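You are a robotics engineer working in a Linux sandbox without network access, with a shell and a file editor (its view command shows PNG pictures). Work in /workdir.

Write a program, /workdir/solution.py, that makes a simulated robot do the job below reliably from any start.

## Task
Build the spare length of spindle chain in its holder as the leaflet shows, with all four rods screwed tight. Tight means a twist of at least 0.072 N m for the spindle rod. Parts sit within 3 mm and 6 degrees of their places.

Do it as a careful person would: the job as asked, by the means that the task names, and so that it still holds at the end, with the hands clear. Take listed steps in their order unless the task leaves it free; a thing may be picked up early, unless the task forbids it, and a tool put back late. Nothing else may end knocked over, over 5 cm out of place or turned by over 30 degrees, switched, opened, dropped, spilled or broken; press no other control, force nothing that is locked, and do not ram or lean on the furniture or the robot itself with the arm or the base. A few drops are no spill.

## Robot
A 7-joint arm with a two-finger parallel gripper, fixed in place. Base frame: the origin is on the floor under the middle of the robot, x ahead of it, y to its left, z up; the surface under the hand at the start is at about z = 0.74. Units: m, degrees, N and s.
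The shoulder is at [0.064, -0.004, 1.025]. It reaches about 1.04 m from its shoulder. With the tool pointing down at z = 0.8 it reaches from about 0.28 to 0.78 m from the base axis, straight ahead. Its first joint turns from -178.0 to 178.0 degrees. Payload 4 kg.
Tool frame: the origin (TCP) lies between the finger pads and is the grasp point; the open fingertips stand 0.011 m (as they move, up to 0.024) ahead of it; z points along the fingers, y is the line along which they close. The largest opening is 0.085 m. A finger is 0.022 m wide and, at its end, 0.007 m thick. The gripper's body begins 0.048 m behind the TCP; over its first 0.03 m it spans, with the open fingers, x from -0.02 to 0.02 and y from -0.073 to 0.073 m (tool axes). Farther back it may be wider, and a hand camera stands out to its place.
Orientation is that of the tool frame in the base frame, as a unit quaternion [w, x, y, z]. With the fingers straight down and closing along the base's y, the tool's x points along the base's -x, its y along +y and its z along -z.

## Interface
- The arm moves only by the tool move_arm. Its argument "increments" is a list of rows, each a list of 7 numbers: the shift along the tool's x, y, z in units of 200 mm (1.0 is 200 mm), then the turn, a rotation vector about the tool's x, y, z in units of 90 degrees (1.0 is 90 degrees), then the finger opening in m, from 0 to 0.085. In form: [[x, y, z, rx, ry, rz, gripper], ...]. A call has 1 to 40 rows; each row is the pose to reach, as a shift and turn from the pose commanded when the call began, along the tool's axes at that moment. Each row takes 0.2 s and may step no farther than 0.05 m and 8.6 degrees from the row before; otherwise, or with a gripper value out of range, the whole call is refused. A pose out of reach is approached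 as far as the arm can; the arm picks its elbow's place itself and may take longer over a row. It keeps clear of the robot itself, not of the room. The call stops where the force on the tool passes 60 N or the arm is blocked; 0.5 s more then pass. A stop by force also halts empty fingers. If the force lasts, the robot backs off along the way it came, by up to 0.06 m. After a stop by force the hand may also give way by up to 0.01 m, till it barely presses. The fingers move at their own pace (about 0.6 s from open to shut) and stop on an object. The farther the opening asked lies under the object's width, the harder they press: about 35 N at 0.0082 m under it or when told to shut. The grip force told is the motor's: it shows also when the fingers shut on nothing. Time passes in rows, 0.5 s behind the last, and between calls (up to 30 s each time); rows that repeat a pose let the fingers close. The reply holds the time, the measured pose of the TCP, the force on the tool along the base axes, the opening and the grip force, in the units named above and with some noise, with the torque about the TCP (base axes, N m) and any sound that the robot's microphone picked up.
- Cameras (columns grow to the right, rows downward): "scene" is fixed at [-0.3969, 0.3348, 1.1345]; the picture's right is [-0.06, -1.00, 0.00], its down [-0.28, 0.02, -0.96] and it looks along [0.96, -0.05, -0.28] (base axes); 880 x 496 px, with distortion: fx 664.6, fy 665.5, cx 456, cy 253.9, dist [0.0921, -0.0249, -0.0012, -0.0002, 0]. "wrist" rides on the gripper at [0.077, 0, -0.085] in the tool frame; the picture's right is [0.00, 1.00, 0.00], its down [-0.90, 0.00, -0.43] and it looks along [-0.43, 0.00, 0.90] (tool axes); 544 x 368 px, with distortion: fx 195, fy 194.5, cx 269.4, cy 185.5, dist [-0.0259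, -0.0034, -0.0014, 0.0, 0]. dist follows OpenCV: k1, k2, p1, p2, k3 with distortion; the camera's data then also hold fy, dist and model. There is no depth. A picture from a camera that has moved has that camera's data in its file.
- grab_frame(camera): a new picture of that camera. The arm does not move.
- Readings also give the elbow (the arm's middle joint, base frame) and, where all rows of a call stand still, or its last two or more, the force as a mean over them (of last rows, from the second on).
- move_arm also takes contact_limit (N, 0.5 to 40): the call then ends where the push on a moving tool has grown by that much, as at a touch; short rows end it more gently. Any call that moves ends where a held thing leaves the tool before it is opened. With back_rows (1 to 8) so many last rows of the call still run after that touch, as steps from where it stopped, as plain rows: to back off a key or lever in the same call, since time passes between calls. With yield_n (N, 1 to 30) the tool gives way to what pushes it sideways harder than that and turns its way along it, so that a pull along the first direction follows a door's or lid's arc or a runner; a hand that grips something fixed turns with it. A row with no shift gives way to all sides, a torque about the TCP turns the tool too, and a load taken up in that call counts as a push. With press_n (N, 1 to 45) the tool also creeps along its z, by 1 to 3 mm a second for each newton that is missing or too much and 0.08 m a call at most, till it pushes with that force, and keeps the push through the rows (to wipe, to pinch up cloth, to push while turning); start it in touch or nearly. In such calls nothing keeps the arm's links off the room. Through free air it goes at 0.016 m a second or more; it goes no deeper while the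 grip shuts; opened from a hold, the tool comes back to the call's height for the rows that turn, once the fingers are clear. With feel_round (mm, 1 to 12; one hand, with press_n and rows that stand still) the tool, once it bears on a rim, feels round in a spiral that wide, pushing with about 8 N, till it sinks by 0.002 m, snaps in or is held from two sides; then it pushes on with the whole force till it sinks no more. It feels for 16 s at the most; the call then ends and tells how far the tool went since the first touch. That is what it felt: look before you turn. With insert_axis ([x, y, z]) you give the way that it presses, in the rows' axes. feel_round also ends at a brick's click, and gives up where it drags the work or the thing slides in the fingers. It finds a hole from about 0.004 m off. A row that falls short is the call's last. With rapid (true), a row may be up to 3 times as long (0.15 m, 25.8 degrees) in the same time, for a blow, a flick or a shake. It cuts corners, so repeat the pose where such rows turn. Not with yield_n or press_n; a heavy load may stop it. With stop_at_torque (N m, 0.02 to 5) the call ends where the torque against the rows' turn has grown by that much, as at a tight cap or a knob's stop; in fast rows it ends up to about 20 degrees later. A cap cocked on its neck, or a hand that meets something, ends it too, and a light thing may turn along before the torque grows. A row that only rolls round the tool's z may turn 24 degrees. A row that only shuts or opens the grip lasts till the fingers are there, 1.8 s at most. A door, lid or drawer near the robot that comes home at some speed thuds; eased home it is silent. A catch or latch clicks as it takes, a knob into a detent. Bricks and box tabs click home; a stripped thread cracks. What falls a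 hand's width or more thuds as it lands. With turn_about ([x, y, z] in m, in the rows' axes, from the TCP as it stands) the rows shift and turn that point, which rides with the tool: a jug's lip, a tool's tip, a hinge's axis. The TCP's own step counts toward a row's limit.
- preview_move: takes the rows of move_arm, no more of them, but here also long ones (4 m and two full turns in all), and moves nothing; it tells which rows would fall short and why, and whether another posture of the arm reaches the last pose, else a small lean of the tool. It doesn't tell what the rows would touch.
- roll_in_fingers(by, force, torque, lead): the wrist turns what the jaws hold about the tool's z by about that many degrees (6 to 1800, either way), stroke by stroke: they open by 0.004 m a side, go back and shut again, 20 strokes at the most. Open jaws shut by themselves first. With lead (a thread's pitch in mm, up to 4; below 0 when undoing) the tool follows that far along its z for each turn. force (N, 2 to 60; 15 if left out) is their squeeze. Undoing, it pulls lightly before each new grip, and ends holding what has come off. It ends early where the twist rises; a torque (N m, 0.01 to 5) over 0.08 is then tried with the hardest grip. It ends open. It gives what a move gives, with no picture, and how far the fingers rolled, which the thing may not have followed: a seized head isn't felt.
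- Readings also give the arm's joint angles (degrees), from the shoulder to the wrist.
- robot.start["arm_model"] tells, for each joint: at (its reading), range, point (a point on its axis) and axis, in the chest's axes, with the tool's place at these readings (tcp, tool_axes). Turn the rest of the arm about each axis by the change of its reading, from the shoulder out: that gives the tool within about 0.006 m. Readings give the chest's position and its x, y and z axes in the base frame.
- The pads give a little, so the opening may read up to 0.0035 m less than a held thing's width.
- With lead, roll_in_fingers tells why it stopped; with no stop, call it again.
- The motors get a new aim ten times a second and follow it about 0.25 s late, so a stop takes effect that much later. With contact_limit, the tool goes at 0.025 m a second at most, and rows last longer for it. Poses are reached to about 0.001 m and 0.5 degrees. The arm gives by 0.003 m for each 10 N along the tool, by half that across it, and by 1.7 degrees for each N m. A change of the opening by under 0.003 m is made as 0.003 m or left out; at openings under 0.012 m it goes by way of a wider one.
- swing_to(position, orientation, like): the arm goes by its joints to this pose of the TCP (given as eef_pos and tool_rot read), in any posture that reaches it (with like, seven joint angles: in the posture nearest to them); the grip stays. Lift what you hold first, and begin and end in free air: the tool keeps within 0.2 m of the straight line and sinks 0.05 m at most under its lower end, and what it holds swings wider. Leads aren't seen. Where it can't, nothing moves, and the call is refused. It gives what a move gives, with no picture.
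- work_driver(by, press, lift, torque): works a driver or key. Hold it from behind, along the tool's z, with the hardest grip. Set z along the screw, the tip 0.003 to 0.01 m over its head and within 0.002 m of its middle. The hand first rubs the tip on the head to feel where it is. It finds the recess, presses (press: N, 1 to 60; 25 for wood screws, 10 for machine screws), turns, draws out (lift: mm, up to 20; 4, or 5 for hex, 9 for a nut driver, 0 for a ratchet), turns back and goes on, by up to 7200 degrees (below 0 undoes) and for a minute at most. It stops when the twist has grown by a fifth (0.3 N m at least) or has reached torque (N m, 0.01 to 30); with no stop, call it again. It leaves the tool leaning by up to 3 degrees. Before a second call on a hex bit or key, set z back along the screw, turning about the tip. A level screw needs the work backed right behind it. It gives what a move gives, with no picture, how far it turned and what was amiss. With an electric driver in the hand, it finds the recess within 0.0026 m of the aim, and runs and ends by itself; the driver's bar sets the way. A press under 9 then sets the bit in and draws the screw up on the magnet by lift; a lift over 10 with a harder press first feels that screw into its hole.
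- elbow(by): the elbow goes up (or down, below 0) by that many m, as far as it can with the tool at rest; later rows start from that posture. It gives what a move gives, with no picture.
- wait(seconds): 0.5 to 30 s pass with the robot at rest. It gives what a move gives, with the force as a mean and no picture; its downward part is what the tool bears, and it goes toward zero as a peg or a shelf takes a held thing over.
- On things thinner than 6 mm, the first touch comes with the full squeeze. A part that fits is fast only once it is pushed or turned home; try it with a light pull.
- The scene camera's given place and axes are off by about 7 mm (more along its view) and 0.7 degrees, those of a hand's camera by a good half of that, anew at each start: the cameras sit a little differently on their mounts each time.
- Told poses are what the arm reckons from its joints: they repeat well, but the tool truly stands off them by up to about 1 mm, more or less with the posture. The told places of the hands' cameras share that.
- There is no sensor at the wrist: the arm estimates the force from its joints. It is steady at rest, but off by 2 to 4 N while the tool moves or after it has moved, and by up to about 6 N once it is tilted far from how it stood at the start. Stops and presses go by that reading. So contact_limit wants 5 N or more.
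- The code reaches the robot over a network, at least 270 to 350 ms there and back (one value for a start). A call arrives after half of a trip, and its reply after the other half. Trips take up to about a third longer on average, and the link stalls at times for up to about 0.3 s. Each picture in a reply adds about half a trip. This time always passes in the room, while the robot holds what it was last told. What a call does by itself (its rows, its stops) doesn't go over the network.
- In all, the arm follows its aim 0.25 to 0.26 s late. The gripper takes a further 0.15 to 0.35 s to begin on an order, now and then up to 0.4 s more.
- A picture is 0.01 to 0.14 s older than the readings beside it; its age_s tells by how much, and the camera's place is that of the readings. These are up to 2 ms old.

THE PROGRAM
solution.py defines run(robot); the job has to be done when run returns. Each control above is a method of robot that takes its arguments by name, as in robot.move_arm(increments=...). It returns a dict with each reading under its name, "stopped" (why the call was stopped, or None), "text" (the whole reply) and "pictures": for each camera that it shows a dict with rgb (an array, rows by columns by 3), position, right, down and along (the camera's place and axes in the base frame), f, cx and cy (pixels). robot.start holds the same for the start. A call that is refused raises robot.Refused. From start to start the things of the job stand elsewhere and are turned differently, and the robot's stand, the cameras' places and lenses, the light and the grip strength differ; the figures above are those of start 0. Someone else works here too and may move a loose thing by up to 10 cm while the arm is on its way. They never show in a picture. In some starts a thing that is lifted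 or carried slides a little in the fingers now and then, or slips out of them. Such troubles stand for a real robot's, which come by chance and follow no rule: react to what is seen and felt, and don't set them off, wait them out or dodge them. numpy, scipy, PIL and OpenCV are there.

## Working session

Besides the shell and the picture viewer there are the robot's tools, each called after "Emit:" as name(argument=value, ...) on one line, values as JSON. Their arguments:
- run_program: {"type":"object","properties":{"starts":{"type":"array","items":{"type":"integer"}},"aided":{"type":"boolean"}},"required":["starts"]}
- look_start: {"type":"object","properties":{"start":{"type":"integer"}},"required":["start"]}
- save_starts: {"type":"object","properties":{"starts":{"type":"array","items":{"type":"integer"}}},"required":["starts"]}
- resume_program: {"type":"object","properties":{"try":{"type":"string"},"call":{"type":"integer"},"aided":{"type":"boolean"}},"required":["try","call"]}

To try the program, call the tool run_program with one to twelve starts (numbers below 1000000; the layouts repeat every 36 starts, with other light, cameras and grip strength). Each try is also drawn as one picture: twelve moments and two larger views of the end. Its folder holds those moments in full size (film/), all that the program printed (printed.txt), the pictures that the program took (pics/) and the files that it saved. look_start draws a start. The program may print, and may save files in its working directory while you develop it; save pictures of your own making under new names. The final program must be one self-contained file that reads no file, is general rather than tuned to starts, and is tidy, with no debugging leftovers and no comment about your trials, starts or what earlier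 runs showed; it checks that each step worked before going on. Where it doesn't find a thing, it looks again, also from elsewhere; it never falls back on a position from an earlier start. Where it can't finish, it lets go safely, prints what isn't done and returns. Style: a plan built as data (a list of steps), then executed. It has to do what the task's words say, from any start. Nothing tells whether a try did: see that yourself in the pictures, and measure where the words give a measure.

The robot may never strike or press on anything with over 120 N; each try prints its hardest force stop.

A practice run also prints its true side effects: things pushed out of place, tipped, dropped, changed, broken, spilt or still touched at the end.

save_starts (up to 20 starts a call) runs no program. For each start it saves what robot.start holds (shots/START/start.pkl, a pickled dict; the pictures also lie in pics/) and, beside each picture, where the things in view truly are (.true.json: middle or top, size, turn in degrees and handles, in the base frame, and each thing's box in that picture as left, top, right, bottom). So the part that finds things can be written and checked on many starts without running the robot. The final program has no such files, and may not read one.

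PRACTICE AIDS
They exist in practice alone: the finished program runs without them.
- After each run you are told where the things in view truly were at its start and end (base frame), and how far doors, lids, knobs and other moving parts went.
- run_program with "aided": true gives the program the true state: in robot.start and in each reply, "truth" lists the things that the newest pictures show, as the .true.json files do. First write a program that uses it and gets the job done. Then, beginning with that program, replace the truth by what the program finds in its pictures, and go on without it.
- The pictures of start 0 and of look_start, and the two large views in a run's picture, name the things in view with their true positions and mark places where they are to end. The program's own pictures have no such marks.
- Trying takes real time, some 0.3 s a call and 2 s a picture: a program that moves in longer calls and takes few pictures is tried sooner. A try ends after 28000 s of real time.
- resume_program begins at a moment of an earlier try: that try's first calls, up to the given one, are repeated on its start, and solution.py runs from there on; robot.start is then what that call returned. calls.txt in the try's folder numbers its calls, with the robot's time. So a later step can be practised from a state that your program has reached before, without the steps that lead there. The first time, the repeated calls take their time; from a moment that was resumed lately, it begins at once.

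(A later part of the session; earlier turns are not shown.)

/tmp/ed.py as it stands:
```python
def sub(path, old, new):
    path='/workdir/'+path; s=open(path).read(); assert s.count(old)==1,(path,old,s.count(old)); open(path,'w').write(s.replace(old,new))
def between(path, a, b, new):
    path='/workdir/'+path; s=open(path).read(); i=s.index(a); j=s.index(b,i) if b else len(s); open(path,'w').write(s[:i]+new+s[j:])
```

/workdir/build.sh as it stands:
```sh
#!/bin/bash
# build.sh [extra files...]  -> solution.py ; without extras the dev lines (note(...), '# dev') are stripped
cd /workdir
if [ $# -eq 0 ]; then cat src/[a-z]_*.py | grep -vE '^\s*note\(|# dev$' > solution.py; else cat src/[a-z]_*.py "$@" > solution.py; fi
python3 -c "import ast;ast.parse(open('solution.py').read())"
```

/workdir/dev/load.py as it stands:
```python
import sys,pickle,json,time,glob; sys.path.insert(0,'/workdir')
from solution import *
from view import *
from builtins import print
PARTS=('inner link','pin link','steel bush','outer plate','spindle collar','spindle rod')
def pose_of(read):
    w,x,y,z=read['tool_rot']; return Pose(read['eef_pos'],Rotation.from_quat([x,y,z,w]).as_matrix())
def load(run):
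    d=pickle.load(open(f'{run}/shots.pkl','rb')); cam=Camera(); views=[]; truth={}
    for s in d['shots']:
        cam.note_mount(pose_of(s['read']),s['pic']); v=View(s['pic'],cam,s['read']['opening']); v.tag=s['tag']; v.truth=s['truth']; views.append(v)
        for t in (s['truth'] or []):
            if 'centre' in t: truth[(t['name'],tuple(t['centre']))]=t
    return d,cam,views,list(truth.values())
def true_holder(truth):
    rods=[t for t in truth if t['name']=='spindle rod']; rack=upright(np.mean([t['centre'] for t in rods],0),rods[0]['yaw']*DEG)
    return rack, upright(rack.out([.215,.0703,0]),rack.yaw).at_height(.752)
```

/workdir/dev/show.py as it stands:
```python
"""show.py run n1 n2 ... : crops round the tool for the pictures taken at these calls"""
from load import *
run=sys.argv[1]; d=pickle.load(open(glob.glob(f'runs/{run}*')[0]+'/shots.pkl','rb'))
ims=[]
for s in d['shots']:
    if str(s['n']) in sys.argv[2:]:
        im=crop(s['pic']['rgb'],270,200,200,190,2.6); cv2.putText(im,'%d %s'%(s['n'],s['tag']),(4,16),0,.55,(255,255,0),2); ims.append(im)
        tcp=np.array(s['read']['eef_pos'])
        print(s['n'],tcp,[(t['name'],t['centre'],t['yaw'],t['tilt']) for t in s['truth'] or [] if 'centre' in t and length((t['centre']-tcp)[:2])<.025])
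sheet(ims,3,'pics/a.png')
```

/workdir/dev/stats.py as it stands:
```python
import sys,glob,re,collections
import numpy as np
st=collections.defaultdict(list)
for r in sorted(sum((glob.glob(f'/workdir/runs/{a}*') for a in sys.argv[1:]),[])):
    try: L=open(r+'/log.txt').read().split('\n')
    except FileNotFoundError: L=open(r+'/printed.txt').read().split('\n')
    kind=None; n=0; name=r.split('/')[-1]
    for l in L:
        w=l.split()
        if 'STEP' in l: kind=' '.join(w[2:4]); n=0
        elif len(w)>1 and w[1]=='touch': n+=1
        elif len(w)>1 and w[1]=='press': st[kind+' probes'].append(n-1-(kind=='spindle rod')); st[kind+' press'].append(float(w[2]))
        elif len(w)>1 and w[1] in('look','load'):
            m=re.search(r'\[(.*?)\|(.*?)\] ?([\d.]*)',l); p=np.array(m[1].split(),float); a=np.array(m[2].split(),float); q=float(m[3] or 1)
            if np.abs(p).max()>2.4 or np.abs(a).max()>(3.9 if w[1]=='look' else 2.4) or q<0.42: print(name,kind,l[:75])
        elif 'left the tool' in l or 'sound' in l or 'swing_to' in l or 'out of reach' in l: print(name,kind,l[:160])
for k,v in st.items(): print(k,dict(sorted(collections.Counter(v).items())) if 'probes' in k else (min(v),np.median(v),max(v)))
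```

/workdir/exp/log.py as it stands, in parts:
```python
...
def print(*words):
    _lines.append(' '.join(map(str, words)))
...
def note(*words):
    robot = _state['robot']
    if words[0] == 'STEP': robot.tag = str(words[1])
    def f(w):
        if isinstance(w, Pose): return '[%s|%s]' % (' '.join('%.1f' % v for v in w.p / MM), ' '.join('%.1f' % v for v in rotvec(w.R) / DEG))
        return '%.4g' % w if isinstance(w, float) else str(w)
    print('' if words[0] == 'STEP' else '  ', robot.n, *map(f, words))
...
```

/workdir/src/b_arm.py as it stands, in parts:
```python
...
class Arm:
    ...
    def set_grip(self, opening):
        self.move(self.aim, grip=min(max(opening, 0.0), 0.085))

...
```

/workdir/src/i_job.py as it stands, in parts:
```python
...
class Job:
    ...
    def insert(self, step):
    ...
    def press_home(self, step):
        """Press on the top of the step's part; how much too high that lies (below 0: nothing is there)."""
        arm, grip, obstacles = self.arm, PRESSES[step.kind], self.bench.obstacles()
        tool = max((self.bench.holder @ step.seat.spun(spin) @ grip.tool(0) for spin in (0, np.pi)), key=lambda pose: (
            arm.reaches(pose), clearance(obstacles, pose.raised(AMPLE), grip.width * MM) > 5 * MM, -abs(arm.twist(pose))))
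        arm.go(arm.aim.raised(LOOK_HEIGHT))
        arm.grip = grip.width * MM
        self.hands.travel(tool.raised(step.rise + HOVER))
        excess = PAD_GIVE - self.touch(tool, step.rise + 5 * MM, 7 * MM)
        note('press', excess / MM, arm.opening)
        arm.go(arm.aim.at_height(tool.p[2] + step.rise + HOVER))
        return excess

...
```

```bash
cd /workdir; cat > /tmp/e1.py <<'E'
import sys; sys.path.insert(0,'/tmp')
from ed import *
sub('src/i_job.py', """        note('press', excess / MM, arm.opening)
""", """        note('press', excess / MM, arm.opening)
        arm.set_grip(arm.grip + 12 * MM)    # pressed fingers may close round a pin and would lift it
""")
E
python3 /tmp/e1.py; ./build.sh exp/log.py
```

```text
(no output)
```

Emit:
run_program(starts=[723481,104426,634599,289288,80237,137406,547555,529304,118439,92967])

```text
start 723481: the program ran to its end; ended at 1723 s after 610 calls; force stops 0; side effects: none; picture: runs/029_start723481/film.png
truly, at the start (base frame, m): inner link middle [0.372, 0.378, 0.748], turned -169.0 degrees; pin link middle [0.496, 0.292, 0.755], turned 84.0 degrees; steel bush middle [0.356, 0.199, 0.748], turned -160.0 degrees; outer plate middle [0.348, 0.532, 0.754], turned -45.0 degrees; pin link middle [0.424, 0.313, 0.755], turned 27.0 degrees; steel bush middle [0.241, 0.479, 0.748], turned -102.0 degrees; outer plate middle [0.378, 0.564, 0.754], turned -47.0 degrees; spindle collar middle [0.263, 0.295, 0.751], turned -103.0 degrees; spindle collar middle [0.524, 0.364, 0.751], turned 126.0 degrees; spindle collar middle [0.617, 0.203, 0.751], turned -120.0 degrees; spindle collar middle [0.51, 0.207, 0.751], turned -67.0 degrees; spindle rod middle [0.585, 0.341, 0.811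], turned 135.0 degrees; spindle rod middle [0.619, 0.307, 0.811], turned 135.0 degrees; spindle rod middle [0.653, 0.273, 0.811], turned 135.0 degrees; spindle rod middle [0.687, 0.239, 0.811], turned 135.0 degrees; leaflet middle [0.555, 0.598, 0.873], turned -50.0 degrees
truly, at the end (base frame, m): inner link middle [0.435, 0.392, 0.763], turned -44.0 degrees; pin link middle [0.46, 0.368, 0.767], turned 134.0 degrees; steel bush middle [0.398, 0.43, 0.763], turned -90.0 degrees; outer plate middle [0.41, 0.417, 0.773], turned -45.0 degrees; pin link middle [0.41, 0.417, 0.767], turned -46.0 degrees; steel bush middle [0.472, 0.355, 0.763], turned 159.0 degrees; outer plate middle [0.459, 0.368, 0.773], turned -46.0 degrees; spindle collar middle [0.422, 0.404, 0.886], turned -25.0 degrees; spindle collar middle [0.398, 0.429, 0.886], turned -106.0 degrees; spindle collar middle [0.448, 0.381, 0.886], turned -180.0 degrees; spindle collar middle [0.471, 0.355, 0.886], turned -123.0 degrees; spindle rod middle [0.398, 0.43, 0.841], turned 141.0 degrees; spindle rod middle [0.422, 0.404, 0.841], turned 146.0 degrees; spindle rod middle [0.447, 0.381, 0.841], turned 144.0 degrees; spindle rod middle [0.472, 0.355, 0.841], turned 134.0 degrees; leaflet middle [0.555, 0.598, 0.873], turned -50.0 degrees
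spindle rod at +17.5 mm: the part slipped out of the fingers
spindle rod at +52.5 mm: the part slipped out of the fingers
spindle collar at +17.5 mm: the fingers missed the spindle collar
The chain is built and its rods are tight.

start 104426: the program ran to its end; ended at 1584 s after 526 calls; force stops 0; side effects: none; picture: runs/029_start104426/film.png
truly, at the start (base frame, m): inner link middle [0.419, 0.299, 0.748], turned -40.0 degrees; pin link middle [0.311, 0.636, 0.755], turned 83.0 degrees; steel bush middle [0.353, 0.27, 0.748], turned 120.0 degrees; outer plate middle [0.391, 0.501, 0.754], turned -41.0 degrees; pin link middle [0.507, 0.179, 0.755], turned 25.0 degrees; steel bush middle [0.327, 0.404, 0.748], turned -174.0 degrees; outer plate middle [0.416, 0.529, 0.754], turned -45.0 degrees; spindle collar middle [0.566, 0.049, 0.751], turned -17.0 degrees; spindle collar middle [0.634, 0.194, 0.751], turned -130.0 degrees; spindle collar middle [0.485, 0.251, 0.751], turned -66.0 degrees; spindle collar middle [0.759, 0.141, 0.751], turned 148.0 degrees; spindle rod middle [0.621, 0.305, 0.811], turned 135.0 degrees; spindle rod middle [0.655, 0.272, 0.811], turned 135.0 degrees; spindle rod middle [0.689, 0.238, 0.811], turned 135.0 degrees; spindle rod middle [0.723, 0.204, 0.811], turned 135.0 degrees; leaflet middle [0.674, 0.49, 0.873], turned -38.0 degrees
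truly, at the end (base frame, m): inner link middle [0.471, 0.357, 0.763], turned -44.0 degrees; pin link middle [0.495, 0.332, 0.767], turned 134.0 degrees; steel bush middle [0.433, 0.394, 0.763], turned -160.0 degrees; outer plate middle [0.446, 0.381, 0.773], turned -46.0 degrees; pin link middle [0.445, 0.381, 0.767], turned 134.0 degrees; steel bush middle [0.508, 0.319, 0.763], turned 78.0 degrees; outer plate middle [0.495, 0.332, 0.773], turned -45.0 degrees; spindle collar middle [0.508, 0.32, 0.886], turned 23.0 degrees; spindle collar middle [0.457, 0.368, 0.886], turned 169.0 degrees; spindle collar middle [0.433, 0.394, 0.886], turned 55.0 degrees; spindle collar middle [0.483, 0.344, 0.886], turned 87.0 degrees; spindle rod middle [0.433, 0.394, 0.841], turned 144.0 degrees; spindle rod middle [0.458, 0.369, 0.841], turned 144.0 degrees; spindle rod middle [0.483, 0.345, 0.841], turned 142.0 degrees; spindle rod middle [0.507, 0.319, 0.841], turned 161.0 degrees; leaflet middle [0.674, 0.49, 0.873], turned -38.0 degrees
truly, parts that move: brown mailer left inner wall turns from 90 (shut) to 0 (open) degrees: 0 at the start, 0 to 0 on the way, 0 at the end
spindle collar at +17.5 mm: the spindle collar is no longer where it was
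spindle collar at +52.5 mm: the part slipped out of the fingers
The chain is built and its rods are tight.

start 634599: the program ran to its end; ended at 1554 s after 515 calls; force stops 0; side effects: none; picture: runs/029_start634599/film.png
truly, at the start (base frame, m): inner link middle [0.374, 0.461, 0.748], turned 114.0 degrees; pin link middle [0.374, 0.569, 0.755], turned -86.0 degrees; steel bush middle [0.331, 0.532, 0.748], turned -169.0 degrees; outer plate middle [0.453, 0.503, 0.754], turned -44.0 degrees; pin link middle [0.492, 0.289, 0.755], turned -58.0 degrees; steel bush middle [0.546, 0.446, 0.748], turned -117.0 degrees; outer plate middle [0.486, 0.529, 0.754], turned -45.0 degrees; spindle collar middle [0.36, 0.277, 0.751], turned 1.0 degrees; spindle collar middle [0.502, 0.203, 0.751], turned 51.0 degrees; spindle collar middle [0.536, 0.131, 0.751], turned -173.0 degrees; spindle collar middle [0.544, 0.064, 0.751], turned 159.0 degrees; spindle rod middle [0.692, 0.305, 0.811], turned 135.0 degrees; spindle rod middle [0.725, 0.272, 0.811], turned 135.0 degrees; spindle rod middle [0.759, 0.238, 0.811], turned 135.0 degrees; spindle rod middle [0.793, 0.204, 0.811], turned 135.0 degrees
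truly, at the end (base frame, m): inner link middle [0.541, 0.357, 0.763], turned -44.0 degrees; steel bush middle [0.578, 0.319, 0.763], turned 81.0 degrees; outer plate middle [0.516, 0.381, 0.773], turned -45.0 degrees; steel bush middle [0.504, 0.394, 0.763], turned 157.0 degrees; outer plate middle [0.566, 0.332, 0.773], turned -46.0 degrees; spindle collar middle [0.529, 0.369, 0.886], turned -89.0 degrees; spindle collar middle [0.504, 0.394, 0.886], turned -7.0 degrees; spindle collar middle [0.554, 0.345, 0.886], turned 125.0 degrees; spindle collar middle [0.578, 0.32, 0.886], turned 68.0 degrees; spindle rod middle [0.504, 0.394, 0.841], turned 142.0 degrees; spindle rod middle [0.529, 0.369, 0.841], turned 168.0 degrees; spindle rod middle [0.554, 0.345, 0.841], turned 162.0 degrees; spindle rod middle [0.578, 0.32, 0.841], turned 156.0 degrees; leaflet middle [0.791, 0.446, 0.873], turned -58.0 degrees; sample cover middle [0.873, 0.095, 0.755], turned 45.0 degrees
truly, parts that move: brown mailer left inner wall turns from 90 (shut) to 0 (open) degrees: 0 at the start, 0 to 0 on the way, 0 at the end
spindle collar at -52.5 mm: the spindle collar is no longer where it was
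The chain is built and its rods are tight.

start 289288: the program ran to its end; ended at 1616 s after 559 calls; force stops 0; side effects: none; picture: runs/029_start289288/film.png
truly, at the start (base frame, m): inner link middle [0.257, 0.501, 0.748], turned 117.0 degrees; pin link middle [0.308, 0.593, 0.755], turned -118.0 degrees; steel bush middle [0.291, 0.342, 0.748], turned 74.0 degrees; outer plate middle [0.383, 0.496, 0.754], turned -45.0 degrees; pin link middle [0.555, 0.445, 0.755], turned 104.0 degrees; steel bush middle [0.195, 0.47, 0.748], turned -119.0 degrees; outer plate middle [0.408, 0.519, 0.754], turned -40.0 degrees; spindle collar middle [0.485, 0.233, 0.751], turned 88.0 degrees; spindle collar middle [0.539, 0.183, 0.751], turned -176.0 degrees; spindle collar middle [0.426, 0.31, 0.751], turned 101.0 degrees; spindle collar middle [0.812, 0.258, 0.751], turned 144.0 degrees; spindle rod middle [0.621, 0.305, 0.811], turned 135.0 degrees; spindle rod middle [0.655, 0.272, 0.811], turned 135.0 degrees; spindle rod middle [0.689, 0.238, 0.811], turned 135.0 degrees; spindle rod middle [0.723, 0.204, 0.811], turned 135.0 degrees
truly, at the end (base frame, m): inner link middle [0.471, 0.357, 0.763], turned -44.0 degrees; pin link middle [0.495, 0.332, 0.767], turned 134.0 degrees; steel bush middle [0.433, 0.394, 0.763], turned 153.0 degrees; outer plate middle [0.445, 0.381, 0.773], turned -46.0 degrees; pin link middle [0.445, 0.381, 0.767], turned 134.0 degrees; steel bush middle [0.507, 0.319, 0.763], turned 120.0 degrees; outer plate middle [0.495, 0.332, 0.773], turned -46.0 degrees; spindle collar middle [0.433, 0.394, 0.886], turned -165.0 degrees; spindle collar middle [0.458, 0.369, 0.886], turned 127.0 degrees; spindle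 collar middle [0.483, 0.344, 0.886], turned 156.0 degrees; spindle collar middle [0.508, 0.319, 0.886], turned 84.0 degrees; spindle rod middle [0.433, 0.394, 0.841], turned 145.0 degrees; spindle rod middle [0.458, 0.369, 0.841], turned 146.0 degrees; spindle rod middle [0.483, 0.345, 0.841], turned 143.0 degrees; spindle rod middle [0.507, 0.319, 0.841], turned 167.0 degrees; leaflet middle [0.682, 0.575, 0.873], turned -47.0 degrees
spindle rod at +17.5 mm: the spindle rod did not go in
spindle collar at -17.5 mm: the spindle collar is no longer where it was
The chain is built and its rods are tight.

start 80237: the program ran to its end; ended at 1550 s after 496 calls; force stops 0; side effects: none; picture: runs/029_start80237/film.png
truly, at the start (base frame, m): inner link middle [0.316, 0.394, 0.748], turned -86.0 degrees; pin link middle [0.349, 0.276, 0.755], turned -173.0 degrees; steel bush middle [0.425, 0.101, 0.748], turned 150.0 degrees; outer plate middle [0.39, 0.429, 0.754], turned -41.0 degrees; pin link middle [0.319, 0.168, 0.755], turned 68.0 degrees; steel bush middle [0.254, 0.393, 0.748], turned -116.0 degrees; outer plate middle [0.416, 0.458, 0.754], turned -45.0 degrees; spindle collar middle [0.616, 0.137, 0.751], turned 69.0 degrees; spindle collar middle [0.513, 0.331, 0.751], turned -38.0 degrees; spindle collar middle [0.512, 0.083, 0.751], turned 74.0 degrees; spindle collar middle [0.741, 0.211, 0.751], turned 95.0 degrees; spindle rod middle [0.621, 0.235, 0.811], turned 135.0 degrees; spindle rod middle [0.655, 0.201, 0.811], turned 135.0 degrees; spindle rod middle [0.689, 0.167, 0.811], turned 135.0 degrees; spindle rod middle [0.723, 0.133, 0.811], turned 135.0 degrees
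truly, at the end (base frame, m): inner link middle [0.47, 0.287, 0.763], turned 136.0 degrees; steel bush middle [0.433, 0.324, 0.763], turned 83.0 degrees; outer plate middle [0.445, 0.311, 0.773], turned -48.0 degrees; steel bush middle [0.508, 0.249, 0.763], turned 143.0 degrees; outer plate middle [0.495, 0.262, 0.773], turned -46.0 degrees; spindle collar middle [0.458, 0.299, 0.886], turned 10.0 degrees; spindle collar middle [0.432, 0.324, 0.886], turned -113.0 degrees; spindle collar middle [0.483, 0.274, 0.886], turned 16.0 degrees; spindle collar middle [0.507, 0.248, 0.886], turned 35.0 degrees; spindle rod middle [0.433, 0.324, 0.841], turned 144.0 degrees; spindle rod middle [0.457, 0.298, 0.841], turned 147.0 degrees; spindle rod middle [0.483, 0.274, 0.841], turned 145.0 degrees; spindle rod middle [0.507, 0.249, 0.841], turned 149.0 degrees; leaflet middle [0.598, 0.511, 0.873], turned -44.0 degrees
The chain is built and its rods are tight.

start 137406: the program ran to its end; ended at 1632 s after 575 calls; force stops 0; side effects: none; picture: runs/029_start137406/film.png
truly, at the start (base frame, m): inner link middle [0.252, 0.394, 0.748], turned 103.0 degrees; pin link middle [0.371, 0.471, 0.755], turned 65.0 degrees; steel bush middle [0.446, 0.378, 0.748], turned 123.0 degrees; outer plate middle [0.454, 0.496, 0.754], turned -45.0 degrees; pin link middle [0.416, 0.587, 0.755], turned -146.0 degrees; steel bush middle [0.455, 0.32, 0.748], turned 154.0 degrees; outer plate middle [0.478, 0.519, 0.754], turned -45.0 degrees; spindle collar middle [0.694, 0.215, 0.751], turned -3.0 degrees; spindle collar middle [0.619, 0.253, 0.751], turned 157.0 degrees; spindle collar middle [0.409, 0.285, 0.751], turned -51.0 degrees; spindle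 collar middle [0.591, 0.42, 0.751], turned -19.0 degrees; spindle rod middle [0.692, 0.305, 0.811], turned 135.0 degrees; spindle rod middle [0.725, 0.272, 0.811], turned 135.0 degrees; spindle rod middle [0.759, 0.238, 0.811], turned 135.0 degrees; spindle rod middle [0.793, 0.204, 0.811], turned 135.0 degrees; good cover middle [0.177, 0.856, 0.863], turned -72.0 degrees
truly, at the end (base frame, m): inner link middle [0.541, 0.357, 0.763], turned -44.0 degrees; steel bush middle [0.579, 0.319, 0.763], turned 26.0 degrees; outer plate middle [0.516, 0.381, 0.773], turned -45.0 degrees; steel bush middle [0.504, 0.394, 0.763], turned 67.0 degrees; outer plate middle [0.566, 0.332, 0.773], turned -45.0 degrees; spindle collar middle [0.579, 0.319, 0.886], turned -68.0 degrees; spindle collar middle [0.529, 0.369, 0.886], turned 112.0 degrees; spindle collar middle [0.554, 0.345, 0.886], turned -146.0 degrees; spindle collar middle [0.504, 0.394, 0.886], turned -112.0 degrees; spindle rod middle [0.504, 0.394, 0.841], turned 144.0 degrees; spindle rod middle [0.529, 0.369, 0.841], turned 164.0 degrees; spindle rod middle [0.554, 0.345, 0.841], turned 168.0 degrees; spindle rod middle [0.578, 0.32, 0.841], turned 167.0 degrees; leaflet middle [0.674, 0.634, 0.873], turned -51.0 degrees; sample cover middle [0.873, 0.095, 0.755], turned 45.0 degrees
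spindle rod at +52.5 mm: the spindle rod did not go in
The chain is built and its rods are tight.

start 547555: the program ran to its end; ended at 1538 s after 486 calls; force stops 0; side effects: none; picture: runs/029_start547555/film.png
truly, at the start (base frame, m): inner link middle [0.318, 0.342, 0.748], turned -90.0 degrees; pin link middle [0.413, 0.258, 0.755], turned 109.0 degrees; steel bush middle [0.473, 0.108, 0.748], turned -31.0 degrees; outer plate middle [0.348, 0.461, 0.754], turned -45.0 degrees; pin link middle [0.209, 0.397, 0.755], turned -143.0 degrees; steel bush middle [0.106, 0.368, 0.748], turned -13.0 degrees; outer plate middle [0.376, 0.486, 0.754], turned -42.0 degrees; spindle collar middle [0.262, 0.441, 0.751], turned -157.0 degrees; spindle collar middle [0.534, 0.252, 0.751], turned 125.0 degrees; spindle collar middle [0.52, 0.332, 0.751], turned 79.0 degrees; spindle collar middle [0.306, 0.232, 0.751], turned -71.0 degrees; spindle rod middle [0.585, 0.27, 0.811], turned 135.0 degrees; spindle rod middle [0.619, 0.236, 0.811], turned 135.0 degrees; spindle rod middle [0.653, 0.202, 0.811], turned 135.0 degrees; spindle rod middle [0.687, 0.168, 0.811], turned 135.0 degrees; leaflet middle [0.588, 0.596, 0.873], turned -42.0 degrees
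truly, at the end (base frame, m): inner link middle [0.435, 0.322, 0.763], turned 136.0 degrees; pin link middle [0.459, 0.297, 0.767], turned 134.0 degrees; steel bush middle [0.397, 0.359, 0.763], turned 90.0 degrees; outer plate middle [0.41, 0.346, 0.773], turned -45.0 degrees; pin link middle [0.41, 0.346, 0.767], turned 134.0 degrees; steel bush middle [0.472, 0.285, 0.763], turned -114.0 degrees; outer plate middle [0.459, 0.297, 0.773], turned -46.0 degrees; spindle collar middle [0.447, 0.309, 0.886], turned 98.0 degrees; spindle collar middle [0.472, 0.284, 0.886], turned 141.0 degrees; spindle collar middle [0.422, 0.334, 0.886], turned 4.0 degrees; spindle collar middle [0.397, 0.359, 0.886], turned 22.0 degrees; spindle rod middle [0.397, 0.359, 0.841], turned 145.0 degrees; spindle rod middle [0.422, 0.334, 0.841], turned 145.0 degrees; spindle rod middle [0.447, 0.31, 0.841], turned 143.0 degrees; spindle rod middle [0.472, 0.284, 0.841], turned 164.0 degrees; leaflet middle [0.588, 0.596, 0.873], turned -42.0 degrees
The chain is built and its rods are tight.

start 529304: the program ran to its end; ended at 1645 s after 535 calls; force stops 0; side effects: none; picture: runs/029_start529304/film.png
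truly, at the start (base frame, m): inner link middle [0.272, 0.326, 0.748], turned -85.0 degrees; pin link middle [0.517, 0.428, 0.755], turned -48.0 degrees; steel bush middle [0.38, 0.106, 0.748], turned 97.0 degrees; outer plate middle [0.383, 0.426, 0.754], turned -45.0 degrees; pin link middle [0.364, 0.183, 0.755], turned 65.0 degrees; steel bush middle [0.349, 0.374, 0.748], turned -83.0 degrees; outer plate middle [0.416, 0.458, 0.754], turned -45.0 degrees; spindle collar middle [0.65, -0.064, 0.751], turned -147.0 degrees; spindle collar middle [0.556, 0.293, 0.751], turned -21.0 degrees; spindle collar middle [0.827, 0.18, 0.751], turned -105.0 degrees; spindle collar middle [0.602, 0.153, 0.751], turned 123.0 degrees; spindle rod middle [0.621, 0.235, 0.811], turned 135.0 degrees; spindle rod middle [0.655, 0.201, 0.811], turned 135.0 degrees; spindle rod middle [0.689, 0.167, 0.811], turned 135.0 degrees; spindle rod middle [0.723, 0.133, 0.811], turned 135.0 degrees; good cover middle [0.106, 0.785, 0.863], turned -72.0 degrees
truly, at the end (base frame, m): inner link middle [0.47, 0.287, 0.763], turned 136.0 degrees; steel bush middle [0.507, 0.25, 0.763], turned -25.0 degrees; outer plate middle [0.445, 0.311, 0.773], turned -45.0 degrees; steel bush middle [0.433, 0.324, 0.763], turned -176.0 degrees; outer plate middle [0.495, 0.262, 0.773], turned -46.0 degrees; spindle collar middle [0.483, 0.274, 0.886], turned 166.0 degrees; spindle collar middle [0.433, 0.324, 0.886], turned -105.0 degrees; spindle collar middle [0.507, 0.25, 0.886], turned 157.0 degrees; spindle collar middle [0.458, 0.299, 0.886], turned 69.0 degrees; spindle rod middle [0.433, 0.324, 0.841], turned 144.0 degrees; spindle rod middle [0.458, 0.299, 0.841], turned 145.0 degrees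; spindle rod middle [0.483, 0.275, 0.841], turned 175.0 degrees; spindle rod middle [0.507, 0.249, 0.841], turned 150.0 degrees; leaflet middle [0.634, 0.547, 0.873], turned -50.0 degrees
truly, parts that move: brown mailer left inner wall turns from 90 (shut) to 0 (open) degrees: 0 at the start, 0 to 0 on the way, 0 at the end
steel bush at +52.5 mm: the part slipped out of the fingers
spindle collar at +52.5 mm: the spindle collar is no longer where it was
The chain is built and its rods are tight.

start 118439: the program ran to its end; ended at 1508 s after 479 calls; force stops 0; side effects: none; picture: runs/029_start118439/film.png
truly, at the start (base frame, m): inner link middle [0.231, 0.484, 0.748], turned -121.0 degrees; pin link middle [0.269, 0.311, 0.755], turned -20.0 degrees; steel bush middle [0.217, 0.295, 0.748], turned -159.0 degrees; outer plate middle [0.383, 0.496, 0.754], turned -45.0 degrees; pin link middle [0.355, 0.415, 0.755], turned -101.0 degrees; steel bush middle [0.445, 0.294, 0.748], turned -150.0 degrees; outer plate middle [0.416, 0.529, 0.754], turned -45.0 degrees; spindle collar middle [0.55, 0.233, 0.751], turned -31.0 degrees; spindle collar middle [0.531, 0.272, 0.751], turned 59.0 degrees; spindle collar middle [0.402, 0.335, 0.751], turned -119.0 degrees; spindle collar middle [0.402, 0.237, 0.751], turned 172.0 degrees; spindle rod middle [0.621, 0.305, 0.811], turned 135.0 degrees; spindle rod middle [0.655, 0.272, 0.811], turned 135.0 degrees; spindle rod middle [0.689, 0.238, 0.811], turned 135.0 degrees; spindle rod middle [0.723, 0.204, 0.811], turned 135.0 degrees
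truly, at the end (base frame, m): inner link middle [0.47, 0.358, 0.763], turned 135.0 degrees; steel bush middle [0.508, 0.321, 0.763], turned 112.0 degrees; outer plate middle [0.446, 0.382, 0.773], turned -43.0 degrees; steel bush middle [0.433, 0.395, 0.763], turned -50.0 degrees; outer plate middle [0.495, 0.333, 0.773], turned -45.0 degrees; spindle collar middle [0.458, 0.37, 0.886], turned -46.0 degrees; spindle collar middle [0.508, 0.32, 0.886], turned 61.0 degrees; spindle collar middle [0.482, 0.346, 0.886], turned -61.0 degrees; spindle collar middle [0.433, 0.395, 0.886], turned -83.0 degrees; spindle rod middle [0.433, 0.394, 0.841], turned 143.0 degrees; spindle rod middle [0.458, 0.37, 0.841], turned 146.0 degrees; spindle rod middle [0.483, 0.345, 0.841], turned 146.0 degrees; spindle rod middle [0.508, 0.32, 0.841], turned 157.0 degrees; leaflet middle [0.739, 0.446, 0.873], turned -29.0 degrees; sample cover middle [0.803, 0.095, 0.755], turned 45.0 degrees
The chain is built and its rods are tight.

start 92967: the program ran to its end; ended at 1879 s after 722 calls; force stops 0; side effects: none; picture: runs/029_start92967/film.png
truly, at the start (base frame, m): inner link middle [0.297, 0.367, 0.748], turned 57.0 degrees; pin link middle [0.214, 0.384, 0.755], turned -133.0 degrees; steel bush middle [0.406, 0.279, 0.748], turned -47.0 degrees; outer plate middle [0.321, 0.501, 0.754], turned -48.0 degrees; pin link middle [0.388, 0.228, 0.755], turned 33.0 degrees; steel bush middle [0.234, 0.484, 0.748], turned -54.0 degrees; outer plate middle [0.345, 0.529, 0.754], turned -45.0 degrees; spindle collar middle [0.488, 0.29, 0.751], turned -84.0 degrees; spindle collar middle [0.463, 0.441, 0.751], turned 156.0 degrees; spindle collar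 middle [0.443, 0.159, 0.751], turned -15.0 degrees; spindle collar middle [0.543, 0.378, 0.751], turned 13.0 degrees; spindle rod middle [0.55, 0.305, 0.811], turned 135.0 degrees; spindle rod middle [0.584, 0.272, 0.811], turned 135.0 degrees; spindle rod middle [0.618, 0.238, 0.811], turned 135.0 degrees; spindle rod middle [0.652, 0.204, 0.811], turned 135.0 degrees; leaflet middle [0.641, 0.518, 0.873], turned -42.0 degrees
truly, at the end (base frame, m): inner link middle [0.4, 0.357, 0.763], turned 136.0 degrees; pin link middle [0.424, 0.332, 0.767], turned 134.0 degrees; steel bush middle [0.362, 0.394, 0.763], turned 42.0 degrees; outer plate middle [0.375, 0.381, 0.773], turned -46.0 degrees; pin link middle [0.375, 0.382, 0.767], turned -46.0 degrees; steel bush middle [0.436, 0.319, 0.763], turned -173.0 degrees; outer plate middle [0.424, 0.332, 0.773], turned -46.0 degrees; spindle collar middle [0.387, 0.368, 0.886], turned 114.0 degrees; spindle collar middle [0.362, 0.394, 0.886], turned -111.0 degrees; spindle collar middle [0.436, 0.32, 0.886], turned -57.0 degrees; spindle collar middle [0.412, 0.345, 0.886], turned -67.0 degrees; spindle rod middle [0.363, 0.394, 0.841], turned 145.0 degrees; spindle rod middle [0.387, 0.369, 0.841], turned 146.0 degrees; spindle rod middle [0.412, 0.345, 0.841], turned 144.0 degrees; spindle rod middle [0.437, 0.319, 0.841], turned 159.0 degrees; leaflet middle [0.641, 0.518, 0.873], turned -42.0 degrees
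outer plate at +35 mm: the outer plate did not go in
outer plate at +35 mm: the outer plate did not go in
outer plate at +35 mm: the outer plate is no longer where it was
The chain is built and its rods are tight.
```

```bash
cd /workdir; cp -r src backup/src_v7; python3 dev/stats.py 029_; for s in 289288 137406; do echo == $s; grep -B32 -A24 "did not go in" runs/029_start$s/log.txt | cut -c1-110; done
```

```text
029_start104426 spindle collar    407 look [0.0 0.0 0.0|0.0 0.0 0.0] 0 20 0 12 -5
029_start104426 spindle collar   ! 461 move_arm stopped in row 12: the held thing left the tool; the commanded pose is now the measured one [] [35.8, 36.0, 4.6, 72.9, -2.8, 71.3, -73.5]
029_start137406 spindle rod    454 load [-0.3 0.0 0.0|0.0 -6.3 0.0] 0.9706
029_start289288 spindle rod    375 load [0.0 0.2 -0.0|0.1 -3.8 0.0] 0.8018
029_start289288 spindle collar    466 look [0.0 0.0 0.0|0.0 0.0 0.0] 0 20 0 12 -6
029_start529304 steel bush   ! 144 move_arm stopped in row 10: the held thing left the tool; the commanded pose is now the measured one [] [54.6, 44.3, 43.0, 96.2, -35.5, 54.0, -33.9]
029_start529304 spindle collar    495 look [0.1 3.2 0.0|0.0 0.0 0.0] 0.01378 20 18 9 2
029_start723481 spindle rod   ! 324 move_arm stopped in row 2: the held thing left the tool; the commanded pose is now the measured one [] [22.4, 54.7, -6.7, 43.4, 5.4, 82.3, 2.9]
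029_start723481 spindle rod   ! 388 move_arm stopped in row 2: the held thing left the tool; the commanded pose is now the measured one [] [19.8, 58.4, -3.5, 35.3, 3.1, 86.4, -6.8]
029_start80237 None   ! 4 swing_to None [] [-45.6, 1.3, -39.8, 89.0, 0.9, 89.9, -0.5]
029_start80237 None   ! 25 swing_to None [] [50.3, 1.0, -24.0, 89.1, 0.6, 90.2, -0.3]
029_start92967 outer plate    192 load [0.5 -0.1 0.0|0.0 0.1 -0.3] 0.372
029_start92967 outer plate    293 load [-0.1 0.2 -0.1|0.0 -0.2 -1.9] 0.3997
029_start92967 outer plate    400 look [1.2 -1.2 0.0|0.0 0.0 9.7] 0.3514 49 0 12 7
pin link probes {1: 20}
pin link press (-0.1985, np.float64(0.4292), 1.319)
inner link probes {1: 9, 2: 1}
inner link press (-0.5107, np.float64(0.20834999999999998), 0.9073)
steel bush probes {1: 17, 2: 1, 3: 1, 4: 1}
steel bush press (-0.5215, np.float64(0.20815), 0.9965)
outer plate probes {1: 18, 5: 1, 6: 1}
outer plate press (-0.8107, np.float64(0.1674), 0.7073)
spindle rod probes {1: 34, 2: 2, 3: 2, 4: 2}
spindle rod press (-0.6666, np.float64(0.2076), 1.151)
spindle collar probes {1: 38, 5: 2}
spindle collar press (-0.528, np.float64(0.3461), 1.19)
== 289288
   254 roll [0.4544 0.3697 0.9029] -107.6 ['fingers rolled: 322.0', 'stopped: the twist at the wrist rose to t
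   257 roll [0.4573 0.3686 0.8922] -7.8 ['fingers rolled: 2.0', 'stopped: the twist at the wrist rose to the t
   262 touch True [0.6 -0.3 0.3|-0.0 0.1 -0.0]
   262 press 0.4437 0
 264 STEP spindle rod at +17.5 mm
   266 look [-0.7 -0.5 0.0|0.0 0.0 0.0] 0.9515 6 0 12 9
   271 reach False [0.1 0.2 0.2|0.0 -0.1 -0.4] 0
   272 grip 0.0067 38.6
   275 load [0.1 0.1 0.0|-0.0 0.1 0.0] 0.8108
   275 holder [0.2 -0.3 0.0|0.0 0.0 0.1] 1
   280 touch True [0.9 -0.3 -0.9|-0.1 -0.2 -0.0]
   281 load [0.3 0.2 0.0|0.1 -0.5 0.0] 0.8727
   282 holder [0.2 -0.5 0.0|0.0 0.0 0.1] 0.9928
   286 touch True [1.0 -0.1 0.2|0.1 0.0 -0.0]
   292 touch True [-0.5 0.2 -0.1|0.4 0.1 -0.2]
   295 touch True [0.8 -0.1 0.1|-0.2 0.1 0.3]
   301 touch True [0.6 0.2 0.2|-0.3 0.1 -0.0]
   305 touch True [0.8 0.2 0.2|-0.1 -0.1 -0.0]
   308 touch True [-0.2 0.3 -2.6|0.2 -0.1 -0.1]
   314 touch True [0.3 0.1 -0.0|0.1 0.2 -0.0]
   320 touch True [1.1 -0.3 -0.4|0.3 -0.1 -0.0]
   326 touch True [0.7 -0.3 -0.7|0.4 0.3 0.1]
   332 touch True [1.3 0.0 -2.0|-0.4 -0.2 0.2]
   336 touch True [0.4 -0.2 -0.1|0.2 0.2 -0.3]
   340 touch True [-0.1 0.0 -2.3|0.1 -0.4 0.2]
   346 touch True [0.7 -0.5 -1.9|-0.2 0.3 -0.3]
   349 touch True [-0.0 -0.1 -2.2|-0.2 -0.1 -0.0]
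   352 touch True [0.2 -0.1 -2.1|-0.1 -0.1 -0.0]
   358 touch False [0.4 -0.6 6.0|0.2 0.2 -0.0]
   361 touch False [0.2 -0.1 6.0|0.2 0.2 -0.0]
   367 touch False [-0.8 -0.4 5.9|0.0 -0.3 -0.0]
   371 touch False [0.2 -0.3 5.8|0.1 0.0 -0.0]
spindle rod at +17.5 mm: the spindle rod did not go in
 372 STEP spindle rod at +17.5 mm
   375 load [0.0 0.2 -0.0|0.1 -3.8 0.0] 0.8018
   375 holder [0.1 -0.0 0.0|0.0 0.0 0.1] 1
   377 touch True [0.4 0.2 -2.2|-0.5 -0.0 0.1]
   378 load [0.2 0.1 -0.0|0.1 -0.5 0.0] 0.8655
   379 holder [0.2 0.1 0.0|0.0 0.0 0.2] 0.9929
   384 touch True [0.1 -0.1 2.5|-0.0 0.2 0.1]
   391 roll [0.4823 0.3438 0.9051] -173.5 ['fingers rolled: 920.0']
   392 roll [0.4823 0.3459 0.9036] -174.4 ['fingers rolled: 900.0']
   393 roll [0.4816 0.3454 0.9029] -102 ['fingers rolled: 330.0', 'stopped: the twist at the wrist rose to the
   396 roll [0.482  0.3438 0.8926] -6.8 ['fingers rolled: 2.0', 'stopped: the twist at the wrist rose to the t
   400 touch True [1.1 0.2 0.5|0.1 0.1 -0.2]
   400 press 0.2437 0
 402 STEP spindle rod at +52.5 mm
   404 look [-0.9 -0.2 0.0|0.0 0.0 0.0] 0.9891 6 10 10 -2
   407 reach False [0.0 0.3 0.5|-0.1 -0.4 0.3] 0
   408 grip 0.0067 38.5
   411 load [0.3 0.1 0.0|-0.0 -0.2 0.0] 0.8842
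   411 holder [0.1 0.1 0.0|0.0 0.0 0.1] 0.969
   416 touch True [0.5 -0.2 0.6|-0.2 -0.1 -0.2]
   417 load [0.3 0.1 -0.0|0.0 -0.6 -0.0] 0.8646
   418 holder [0.3 0.1 0.0|0.0 0.0 -0.1] 0.985
   421 touch True [0.8 0.4 1.9|0.0 0.2 0.2]
   428 roll [0.5073 0.32   0.904 ] -170.7 ['fingers rolled: 920.0']
== 137406
   333 roll [0.5507 0.3458 0.9031] -93.6 ['fingers rolled: 331.0', 'stopped: the twist at the wrist rose to th
   337 roll [0.5532 0.3453 0.8924] -12.7 ['fingers rolled: 18.0', 'stopped: the twist at the wrist rose to the
   344 touch True [-0.0 -0.2 0.7|-0.0 0.1 0.0]
   344 press -0.03887 0
 346 STEP spindle rod at +52.5 mm
   348 look [-0.9 -0.5 0.0|0.0 0.0 0.0] 1 6 18 9 -1
   351 reach False [-0.4 -0.4 1.5|0.1 -0.0 -0.2] 0
   352 grip 0.0068 39
   355 load [-0.1 0.1 0.0|0.0 -0.2 0.0] 0.8592
   355 holder [0.2 -0.1 0.0|0.0 0.0 0.0] 0.9474
   360 touch True [-0.1 0.1 -0.4|-0.1 -0.4 0.1]
   361 load [-0.1 0.0 0.0|0.1 -0.0 -0.0] 0.9014
   362 holder [-0.1 -0.3 0.0|0.0 0.0 0.1] 1
   367 touch True [1.3 -0.5 1.6|0.2 0.1 0.1]
   371 touch True [0.7 -0.8 0.3|-0.0 0.2 0.2]
   377 touch True [0.9 0.1 0.2|-0.0 -0.1 -0.4]
   380 touch True [0.3 -0.1 -0.1|-0.2 -0.2 0.1]
   386 touch True [-0.1 -0.2 0.1|0.2 0.1 0.1]
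   392 touch True [0.2 0.3 0.2|0.1 0.2 0.2]
   395 touch True [0.5 -0.1 -0.1|0.0 -0.2 -0.4]
   401 touch True [0.7 -0.2 0.3|-0.1 0.2 0.1]
   407 touch True [0.1 0.1 0.0|0.2 0.0 0.3]
   412 touch True [0.3 0.2 -0.1|-0.5 -0.0 0.0]
   415 touch True [0.6 0.1 0.2|0.4 -0.1 -0.3]
   421 touch True [0.2 -1.0 1.1|0.2 -0.1 0.2]
   424 touch False [-2.3 0.2 7.2|-0.5 -0.0 0.0]
   430 touch False [-1.9 0.1 7.5|-0.1 0.2 0.1]
   433 touch False [-2.7 0.1 7.7|-0.1 0.2 0.1]
   439 touch False [-2.4 -0.4 8.5|0.2 -0.1 0.2]
   443 touch False [-2.0 0.3 7.6|-0.1 -0.1 -0.3]
   446 touch False [-2.6 -0.2 8.4|-0.1 -0.1 -0.3]
   450 touch False [-2.7 -0.5 7.7|0.1 0.1 0.3]
spindle rod at +52.5 mm: the spindle rod did not go in
 451 STEP spindle rod at +52.5 mm
   454 load [-0.3 0.0 0.0|0.0 -6.3 0.0] 0.9706
   454 holder [-0.0 0.1 0.0|0.0 0.0 -0.0] 0.971
   456 touch True [-0.1 0.3 0.7|-0.1 -0.0 0.1]
   457 load [0.1 -0.1 0.0|0.0 -0.7 -0.0] 0.9987
   458 holder [0.0 0.1 0.0|0.0 0.0 -0.1] 0.982
   462 touch True [-0.4 -0.1 2.2|-0.1 0.3 0.0]
   469 roll [0.5768 0.3203 0.9045] -161.3 ['fingers rolled: 910.0']
   470 roll [0.5761 0.3205 0.9022] -161.2 ['fingers rolled: 900.0']
   471 roll [0.577  0.3186 0.9011] -103 ['fingers rolled: 322.0', 'stopped: the twist at the wrist rose to the
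   477 roll [0.5779 0.3201 0.8915] -5 ['fingers rolled: 11.0', 'stopped: the twist at the wrist rose to the to
   481 touch True [0.8 -0.5 0.7|0.0 0.5 -0.3]
   481 press -0.03887 0
 483 STEP spindle collar at -52.5 mm
   485 look [0.2 0.1 0.0|0.0 0.0 0.0] 0.971 20 0 12 7
   490 reach False [0.0 0.7 0.1|0.1 -0.3 0.1] 0.6139
   491 grip 0.0192 39.1
   492 load [-0.4 0.2 0.0|0.0 -0.0 -0.0] 0.8745
   495 load [-0.0 0.1 0.0|-0.1 0.3 -0.0] 0.8185
   495 holder [0.1 0.4 0.0|0.0 0.0 0.1] 1
   500 touch False [0.1 0.3 33.1|0.2 0.0 0.1]
   505 touch True [-0.0 -0.4 0.6|-0.1 0.1 0.1]
   505 press 0.09966 0.012
 507 STEP spindle collar at -17.5 mm
```

```bash
cd /workdir; awk '/STEP outer plate at -35/{p=1} /STEP spindle rod/{p=0} p' runs/029_start92967/log.txt | cut -c1-130
```

```text
 158 STEP outer plate at -35 mm
   160 look [0.4 -0.4 0.0|0.0 0.0 -0.2] 0.8238 49 0 12 -21
   165 reach False [-0.9 0.3 1.2|-0.1 -0.0 -0.2] 2.018
   166 grip 0.0492 30.8
   167 load [-0.2 0.2 0.0|-0.0 -0.0 -0.1] 0.5795
   170 load [-0.4 0.1 0.2|-0.0 1.8 0.0] 0.9645
   170 holder [-0.0 0.3 0.0|0.0 0.0 -0.1] 1
   172 touch False [0.2 -0.0 5.5|0.1 0.1 0.0]
   180 touch True [0.3 -0.2 1.5|0.0 -0.3 -0.0]
   180 press -0.8107 0.0067
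 182 STEP outer plate at +35 mm
   184 look [0.2 -0.3 0.0|0.0 0.0 -0.5] 0.8388 49 0 12 -17
   187 reach False [-0.7 0.2 -0.1|-0.0 0.1 0.0] 2.018
   188 grip 0.0492 31.1
   189 load [-0.3 0.4 0.0|0.0 -0.0 0.1] 0.7067
   192 load [0.5 -0.1 0.0|0.0 0.1 -0.3] 0.372
   192 holder [0.1 0.4 0.0|0.0 0.0 -0.2] 0.9829
   194 touch True [0.6 -0.1 1.0|0.3 0.1 0.2]
   200 touch True [0.7 0.3 0.9|-0.0 -0.3 -0.2]
   206 touch True [0.6 0.4 1.2|-0.2 0.2 -0.3]
   209 touch True [0.3 -0.0 1.7|-0.0 -0.3 0.2]
   212 touch True [0.5 -0.4 1.1|0.1 0.0 0.3]
   216 touch True [0.3 -0.5 1.4|0.1 0.0 -0.3]
   222 touch True [0.2 -0.1 1.4|0.1 0.1 0.2]
   228 touch True [0.8 0.3 1.4|0.0 -0.1 0.2]
   234 touch True [0.3 -0.1 1.4|0.0 0.0 -0.3]
   240 touch True [0.6 0.2 1.7|-0.0 0.0 0.2]
   246 touch False [0.8 0.3 2.6|-0.2 0.2 0.2]
   252 touch False [0.8 0.2 2.7|-0.2 0.2 -0.3]
   258 touch True [0.6 -0.2 1.9|0.0 -0.1 0.1]
   264 touch True [0.4 0.1 2.2|0.1 0.1 0.2]
   268 touch True [0.9 -0.6 2.2|-0.4 -0.0 -0.3]
   274 touch False [-0.2 0.4 2.7|0.3 -0.1 0.2]
   280 touch True [0.2 0.1 2.5|0.2 0.2 0.2]
   286 touch True [1.0 -0.2 2.1|-0.1 0.1 -0.2]
   289 touch True [-0.3 -0.2 2.0|-0.1 0.1 -0.2]
outer plate at +35 mm: the outer plate did not go in
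 290 STEP outer plate at +35 mm
   293 load [-0.1 0.2 -0.1|0.0 -0.2 -1.9] 0.3997
   293 holder [0.1 -0.1 0.0|0.0 0.0 -0.0] 1
   295 touch True [0.6 0.4 2.2|0.2 0.1 -0.0]
   298 touch True [-0.2 -0.4 2.3|-0.2 -0.2 -0.0]
   304 touch True [0.1 -0.5 2.3|-0.2 -0.2 -0.0]
   310 touch False [-0.4 -0.3 2.6|0.1 0.3 0.5]
   313 touch True [0.6 0.2 2.7|-0.1 0.2 -0.3]
   317 touch False [0.8 0.2 2.7|-0.1 0.3 0.3]
   323 touch False [1.1 0.3 2.9|-0.2 -0.1 -0.2]
   329 touch True [-0.7 -0.5 2.8|-0.2 -0.1 -0.0]
   335 touch True [0.6 -0.1 2.9|0.1 0.3 -0.1]
   341 touch False [0.4 -0.8 3.1|0.2 0.1 -0.0]
   347 touch True [0.4 -0.2 3.2|-0.3 0.0 -0.2]
   353 touch False [1.3 0.4 3.2|0.1 0.0 0.2]
   359 touch False [0.4 0.4 3.2|-0.0 0.1 0.2]
   363 touch False [0.3 0.6 3.1|-0.3 0.4 -0.2]
   367 touch True [0.5 0.3 3.1|-0.1 0.2 0.2]
   373 touch True [-0.1 0.6 3.4|-0.1 -0.0 0.2]
   379 touch False [0.4 -0.7 3.6|-0.2 0.2 -0.2]
   385 touch True [0.7 0.4 3.5|-0.1 -0.0 0.2]
   391 touch False [-0.1 -0.3 3.6|0.2 0.2 -0.2]
outer plate at +35 mm: the outer plate did not go in
 392 STEP outer plate at +35 mm
   395 put [0.31255687 0.28143152 0.75760056] [0.5 -0.4 -4.2|0.0 -0.1 -0.2] 0 -3
   400 look [1.2 -1.2 0.0|0.0 0.0 9.7] 0.3514 49 0 12 7
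outer plate at +35 mm: the outer plate is no longer where it was
 400 STEP outer plate at +35 mm
   418 stock False [([0.312, 0.281, 0.741], 0.5, 0, 0)]
   420 look [0.3 -0.7 0.0|0.0 0.0 1.0] 0.719 49 0 9 24
   425 reach True [-0.1 -0.3 3.4|-0.1 0.1 0.0] 2.018
   427 grip 0.0492 31.1
   428 load [0.4 0.1 0.0|-0.0 -0.0 0.6] 0.8134
   431 load [-0.5 0.1 0.2|-0.0 1.7 0.0] 0.9787
   431 holder [0.0 -0.0 0.0|0.0 0.0 -0.1] 1
   433 touch False [0.0 0.1 10.8|-0.0 -0.3 0.2]
   441 touch True [0.0 -1.0 1.3|-0.0 -0.1 -0.3]
   441 press -0.6107 0.0077
```

```bash
cd /workdir; python3 - <<'E'
import glob,re,collections,numpy as np
st=collections.defaultdict(list)
for r in sorted(glob.glob('runs/02[459]_*')):
    L=open(r+'/log.txt').read().split('\n')
    for i,l in enumerate(L):
        w=l.split()
        if 'STEP' in l: kind=' '.join(w[2:4])
        elif len(w)>1 and w[1]=='load':
            st[kind, 'holder' in L[i+1]].append(float(w[-1]))
for k,v in sorted(st.items()): print(k,len(v),np.round(np.sort(v)[:10],2),np.median(v))
E
cd dev; python3 show.py 029_start92967 167 170 189 192 293 400
```

```text
('inner link', False) 31 [0.56 0.66 0.69 0.71 0.73 0.73 0.74 0.75 0.76 0.77] 0.8215
('inner link', True) 31 [0.42 0.46 0.58 0.62 0.68 0.69 0.74 0.74 0.75 0.76] 0.8107
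('outer plate', False) 61 [0.53 0.58 0.58 0.62 0.62 0.63 0.64 0.64 0.65 0.65] 0.7105
('outer plate', True) 62 [0.37 0.4  0.84 0.85 0.87 0.9  0.91 0.93 0.93 0.93] 0.9641500000000001
('pin link', False) 62 [0.51 0.62 0.69 0.7  0.76 0.76 0.77 0.78 0.79 0.85] 0.9178
('pin link', True) 62 [0.56 0.58 0.6  0.68 0.72 0.82 0.88 0.88 0.9  0.92] 0.96705
('spindle collar', False) 123 [0.74 0.74 0.75 0.75 0.76 0.76 0.77 0.78 0.79 0.8 ] 0.9268
('spindle collar', True) 120 [0.65 0.68 0.68 0.69 0.71 0.72 0.72 0.72 0.73 0.73] 0.8523000000000001
('spindle rod', False) 5 [0.75 0.75 0.84 0.84 0.96] 0.837
('spindle rod', True) 246 [0.68 0.73 0.73 0.75 0.75 0.76 0.76 0.76 0.76 0.76] 0.8592
('steel bush', False) 62 [0.63 0.66 0.68 0.7  0.71 0.73 0.81 0.83 0.86 0.88] 1.0
('steel bush', True) 61 [0.44 0.44 0.45 0.49 0.52 0.54 0.54 0.55 0.58 0.58] 0.7672
167 [0.3204 0.4993 0.7691] []
170 [0.374  0.3802 0.8131] []
189 [0.3446 0.5275 0.7706] []
192 [0.4234 0.3311 0.8154] []
293 [0.424  0.3317 0.8144] []
400 [0.3124 0.2816 0.8077] []
```

View /workdir/dev/pics/a.png

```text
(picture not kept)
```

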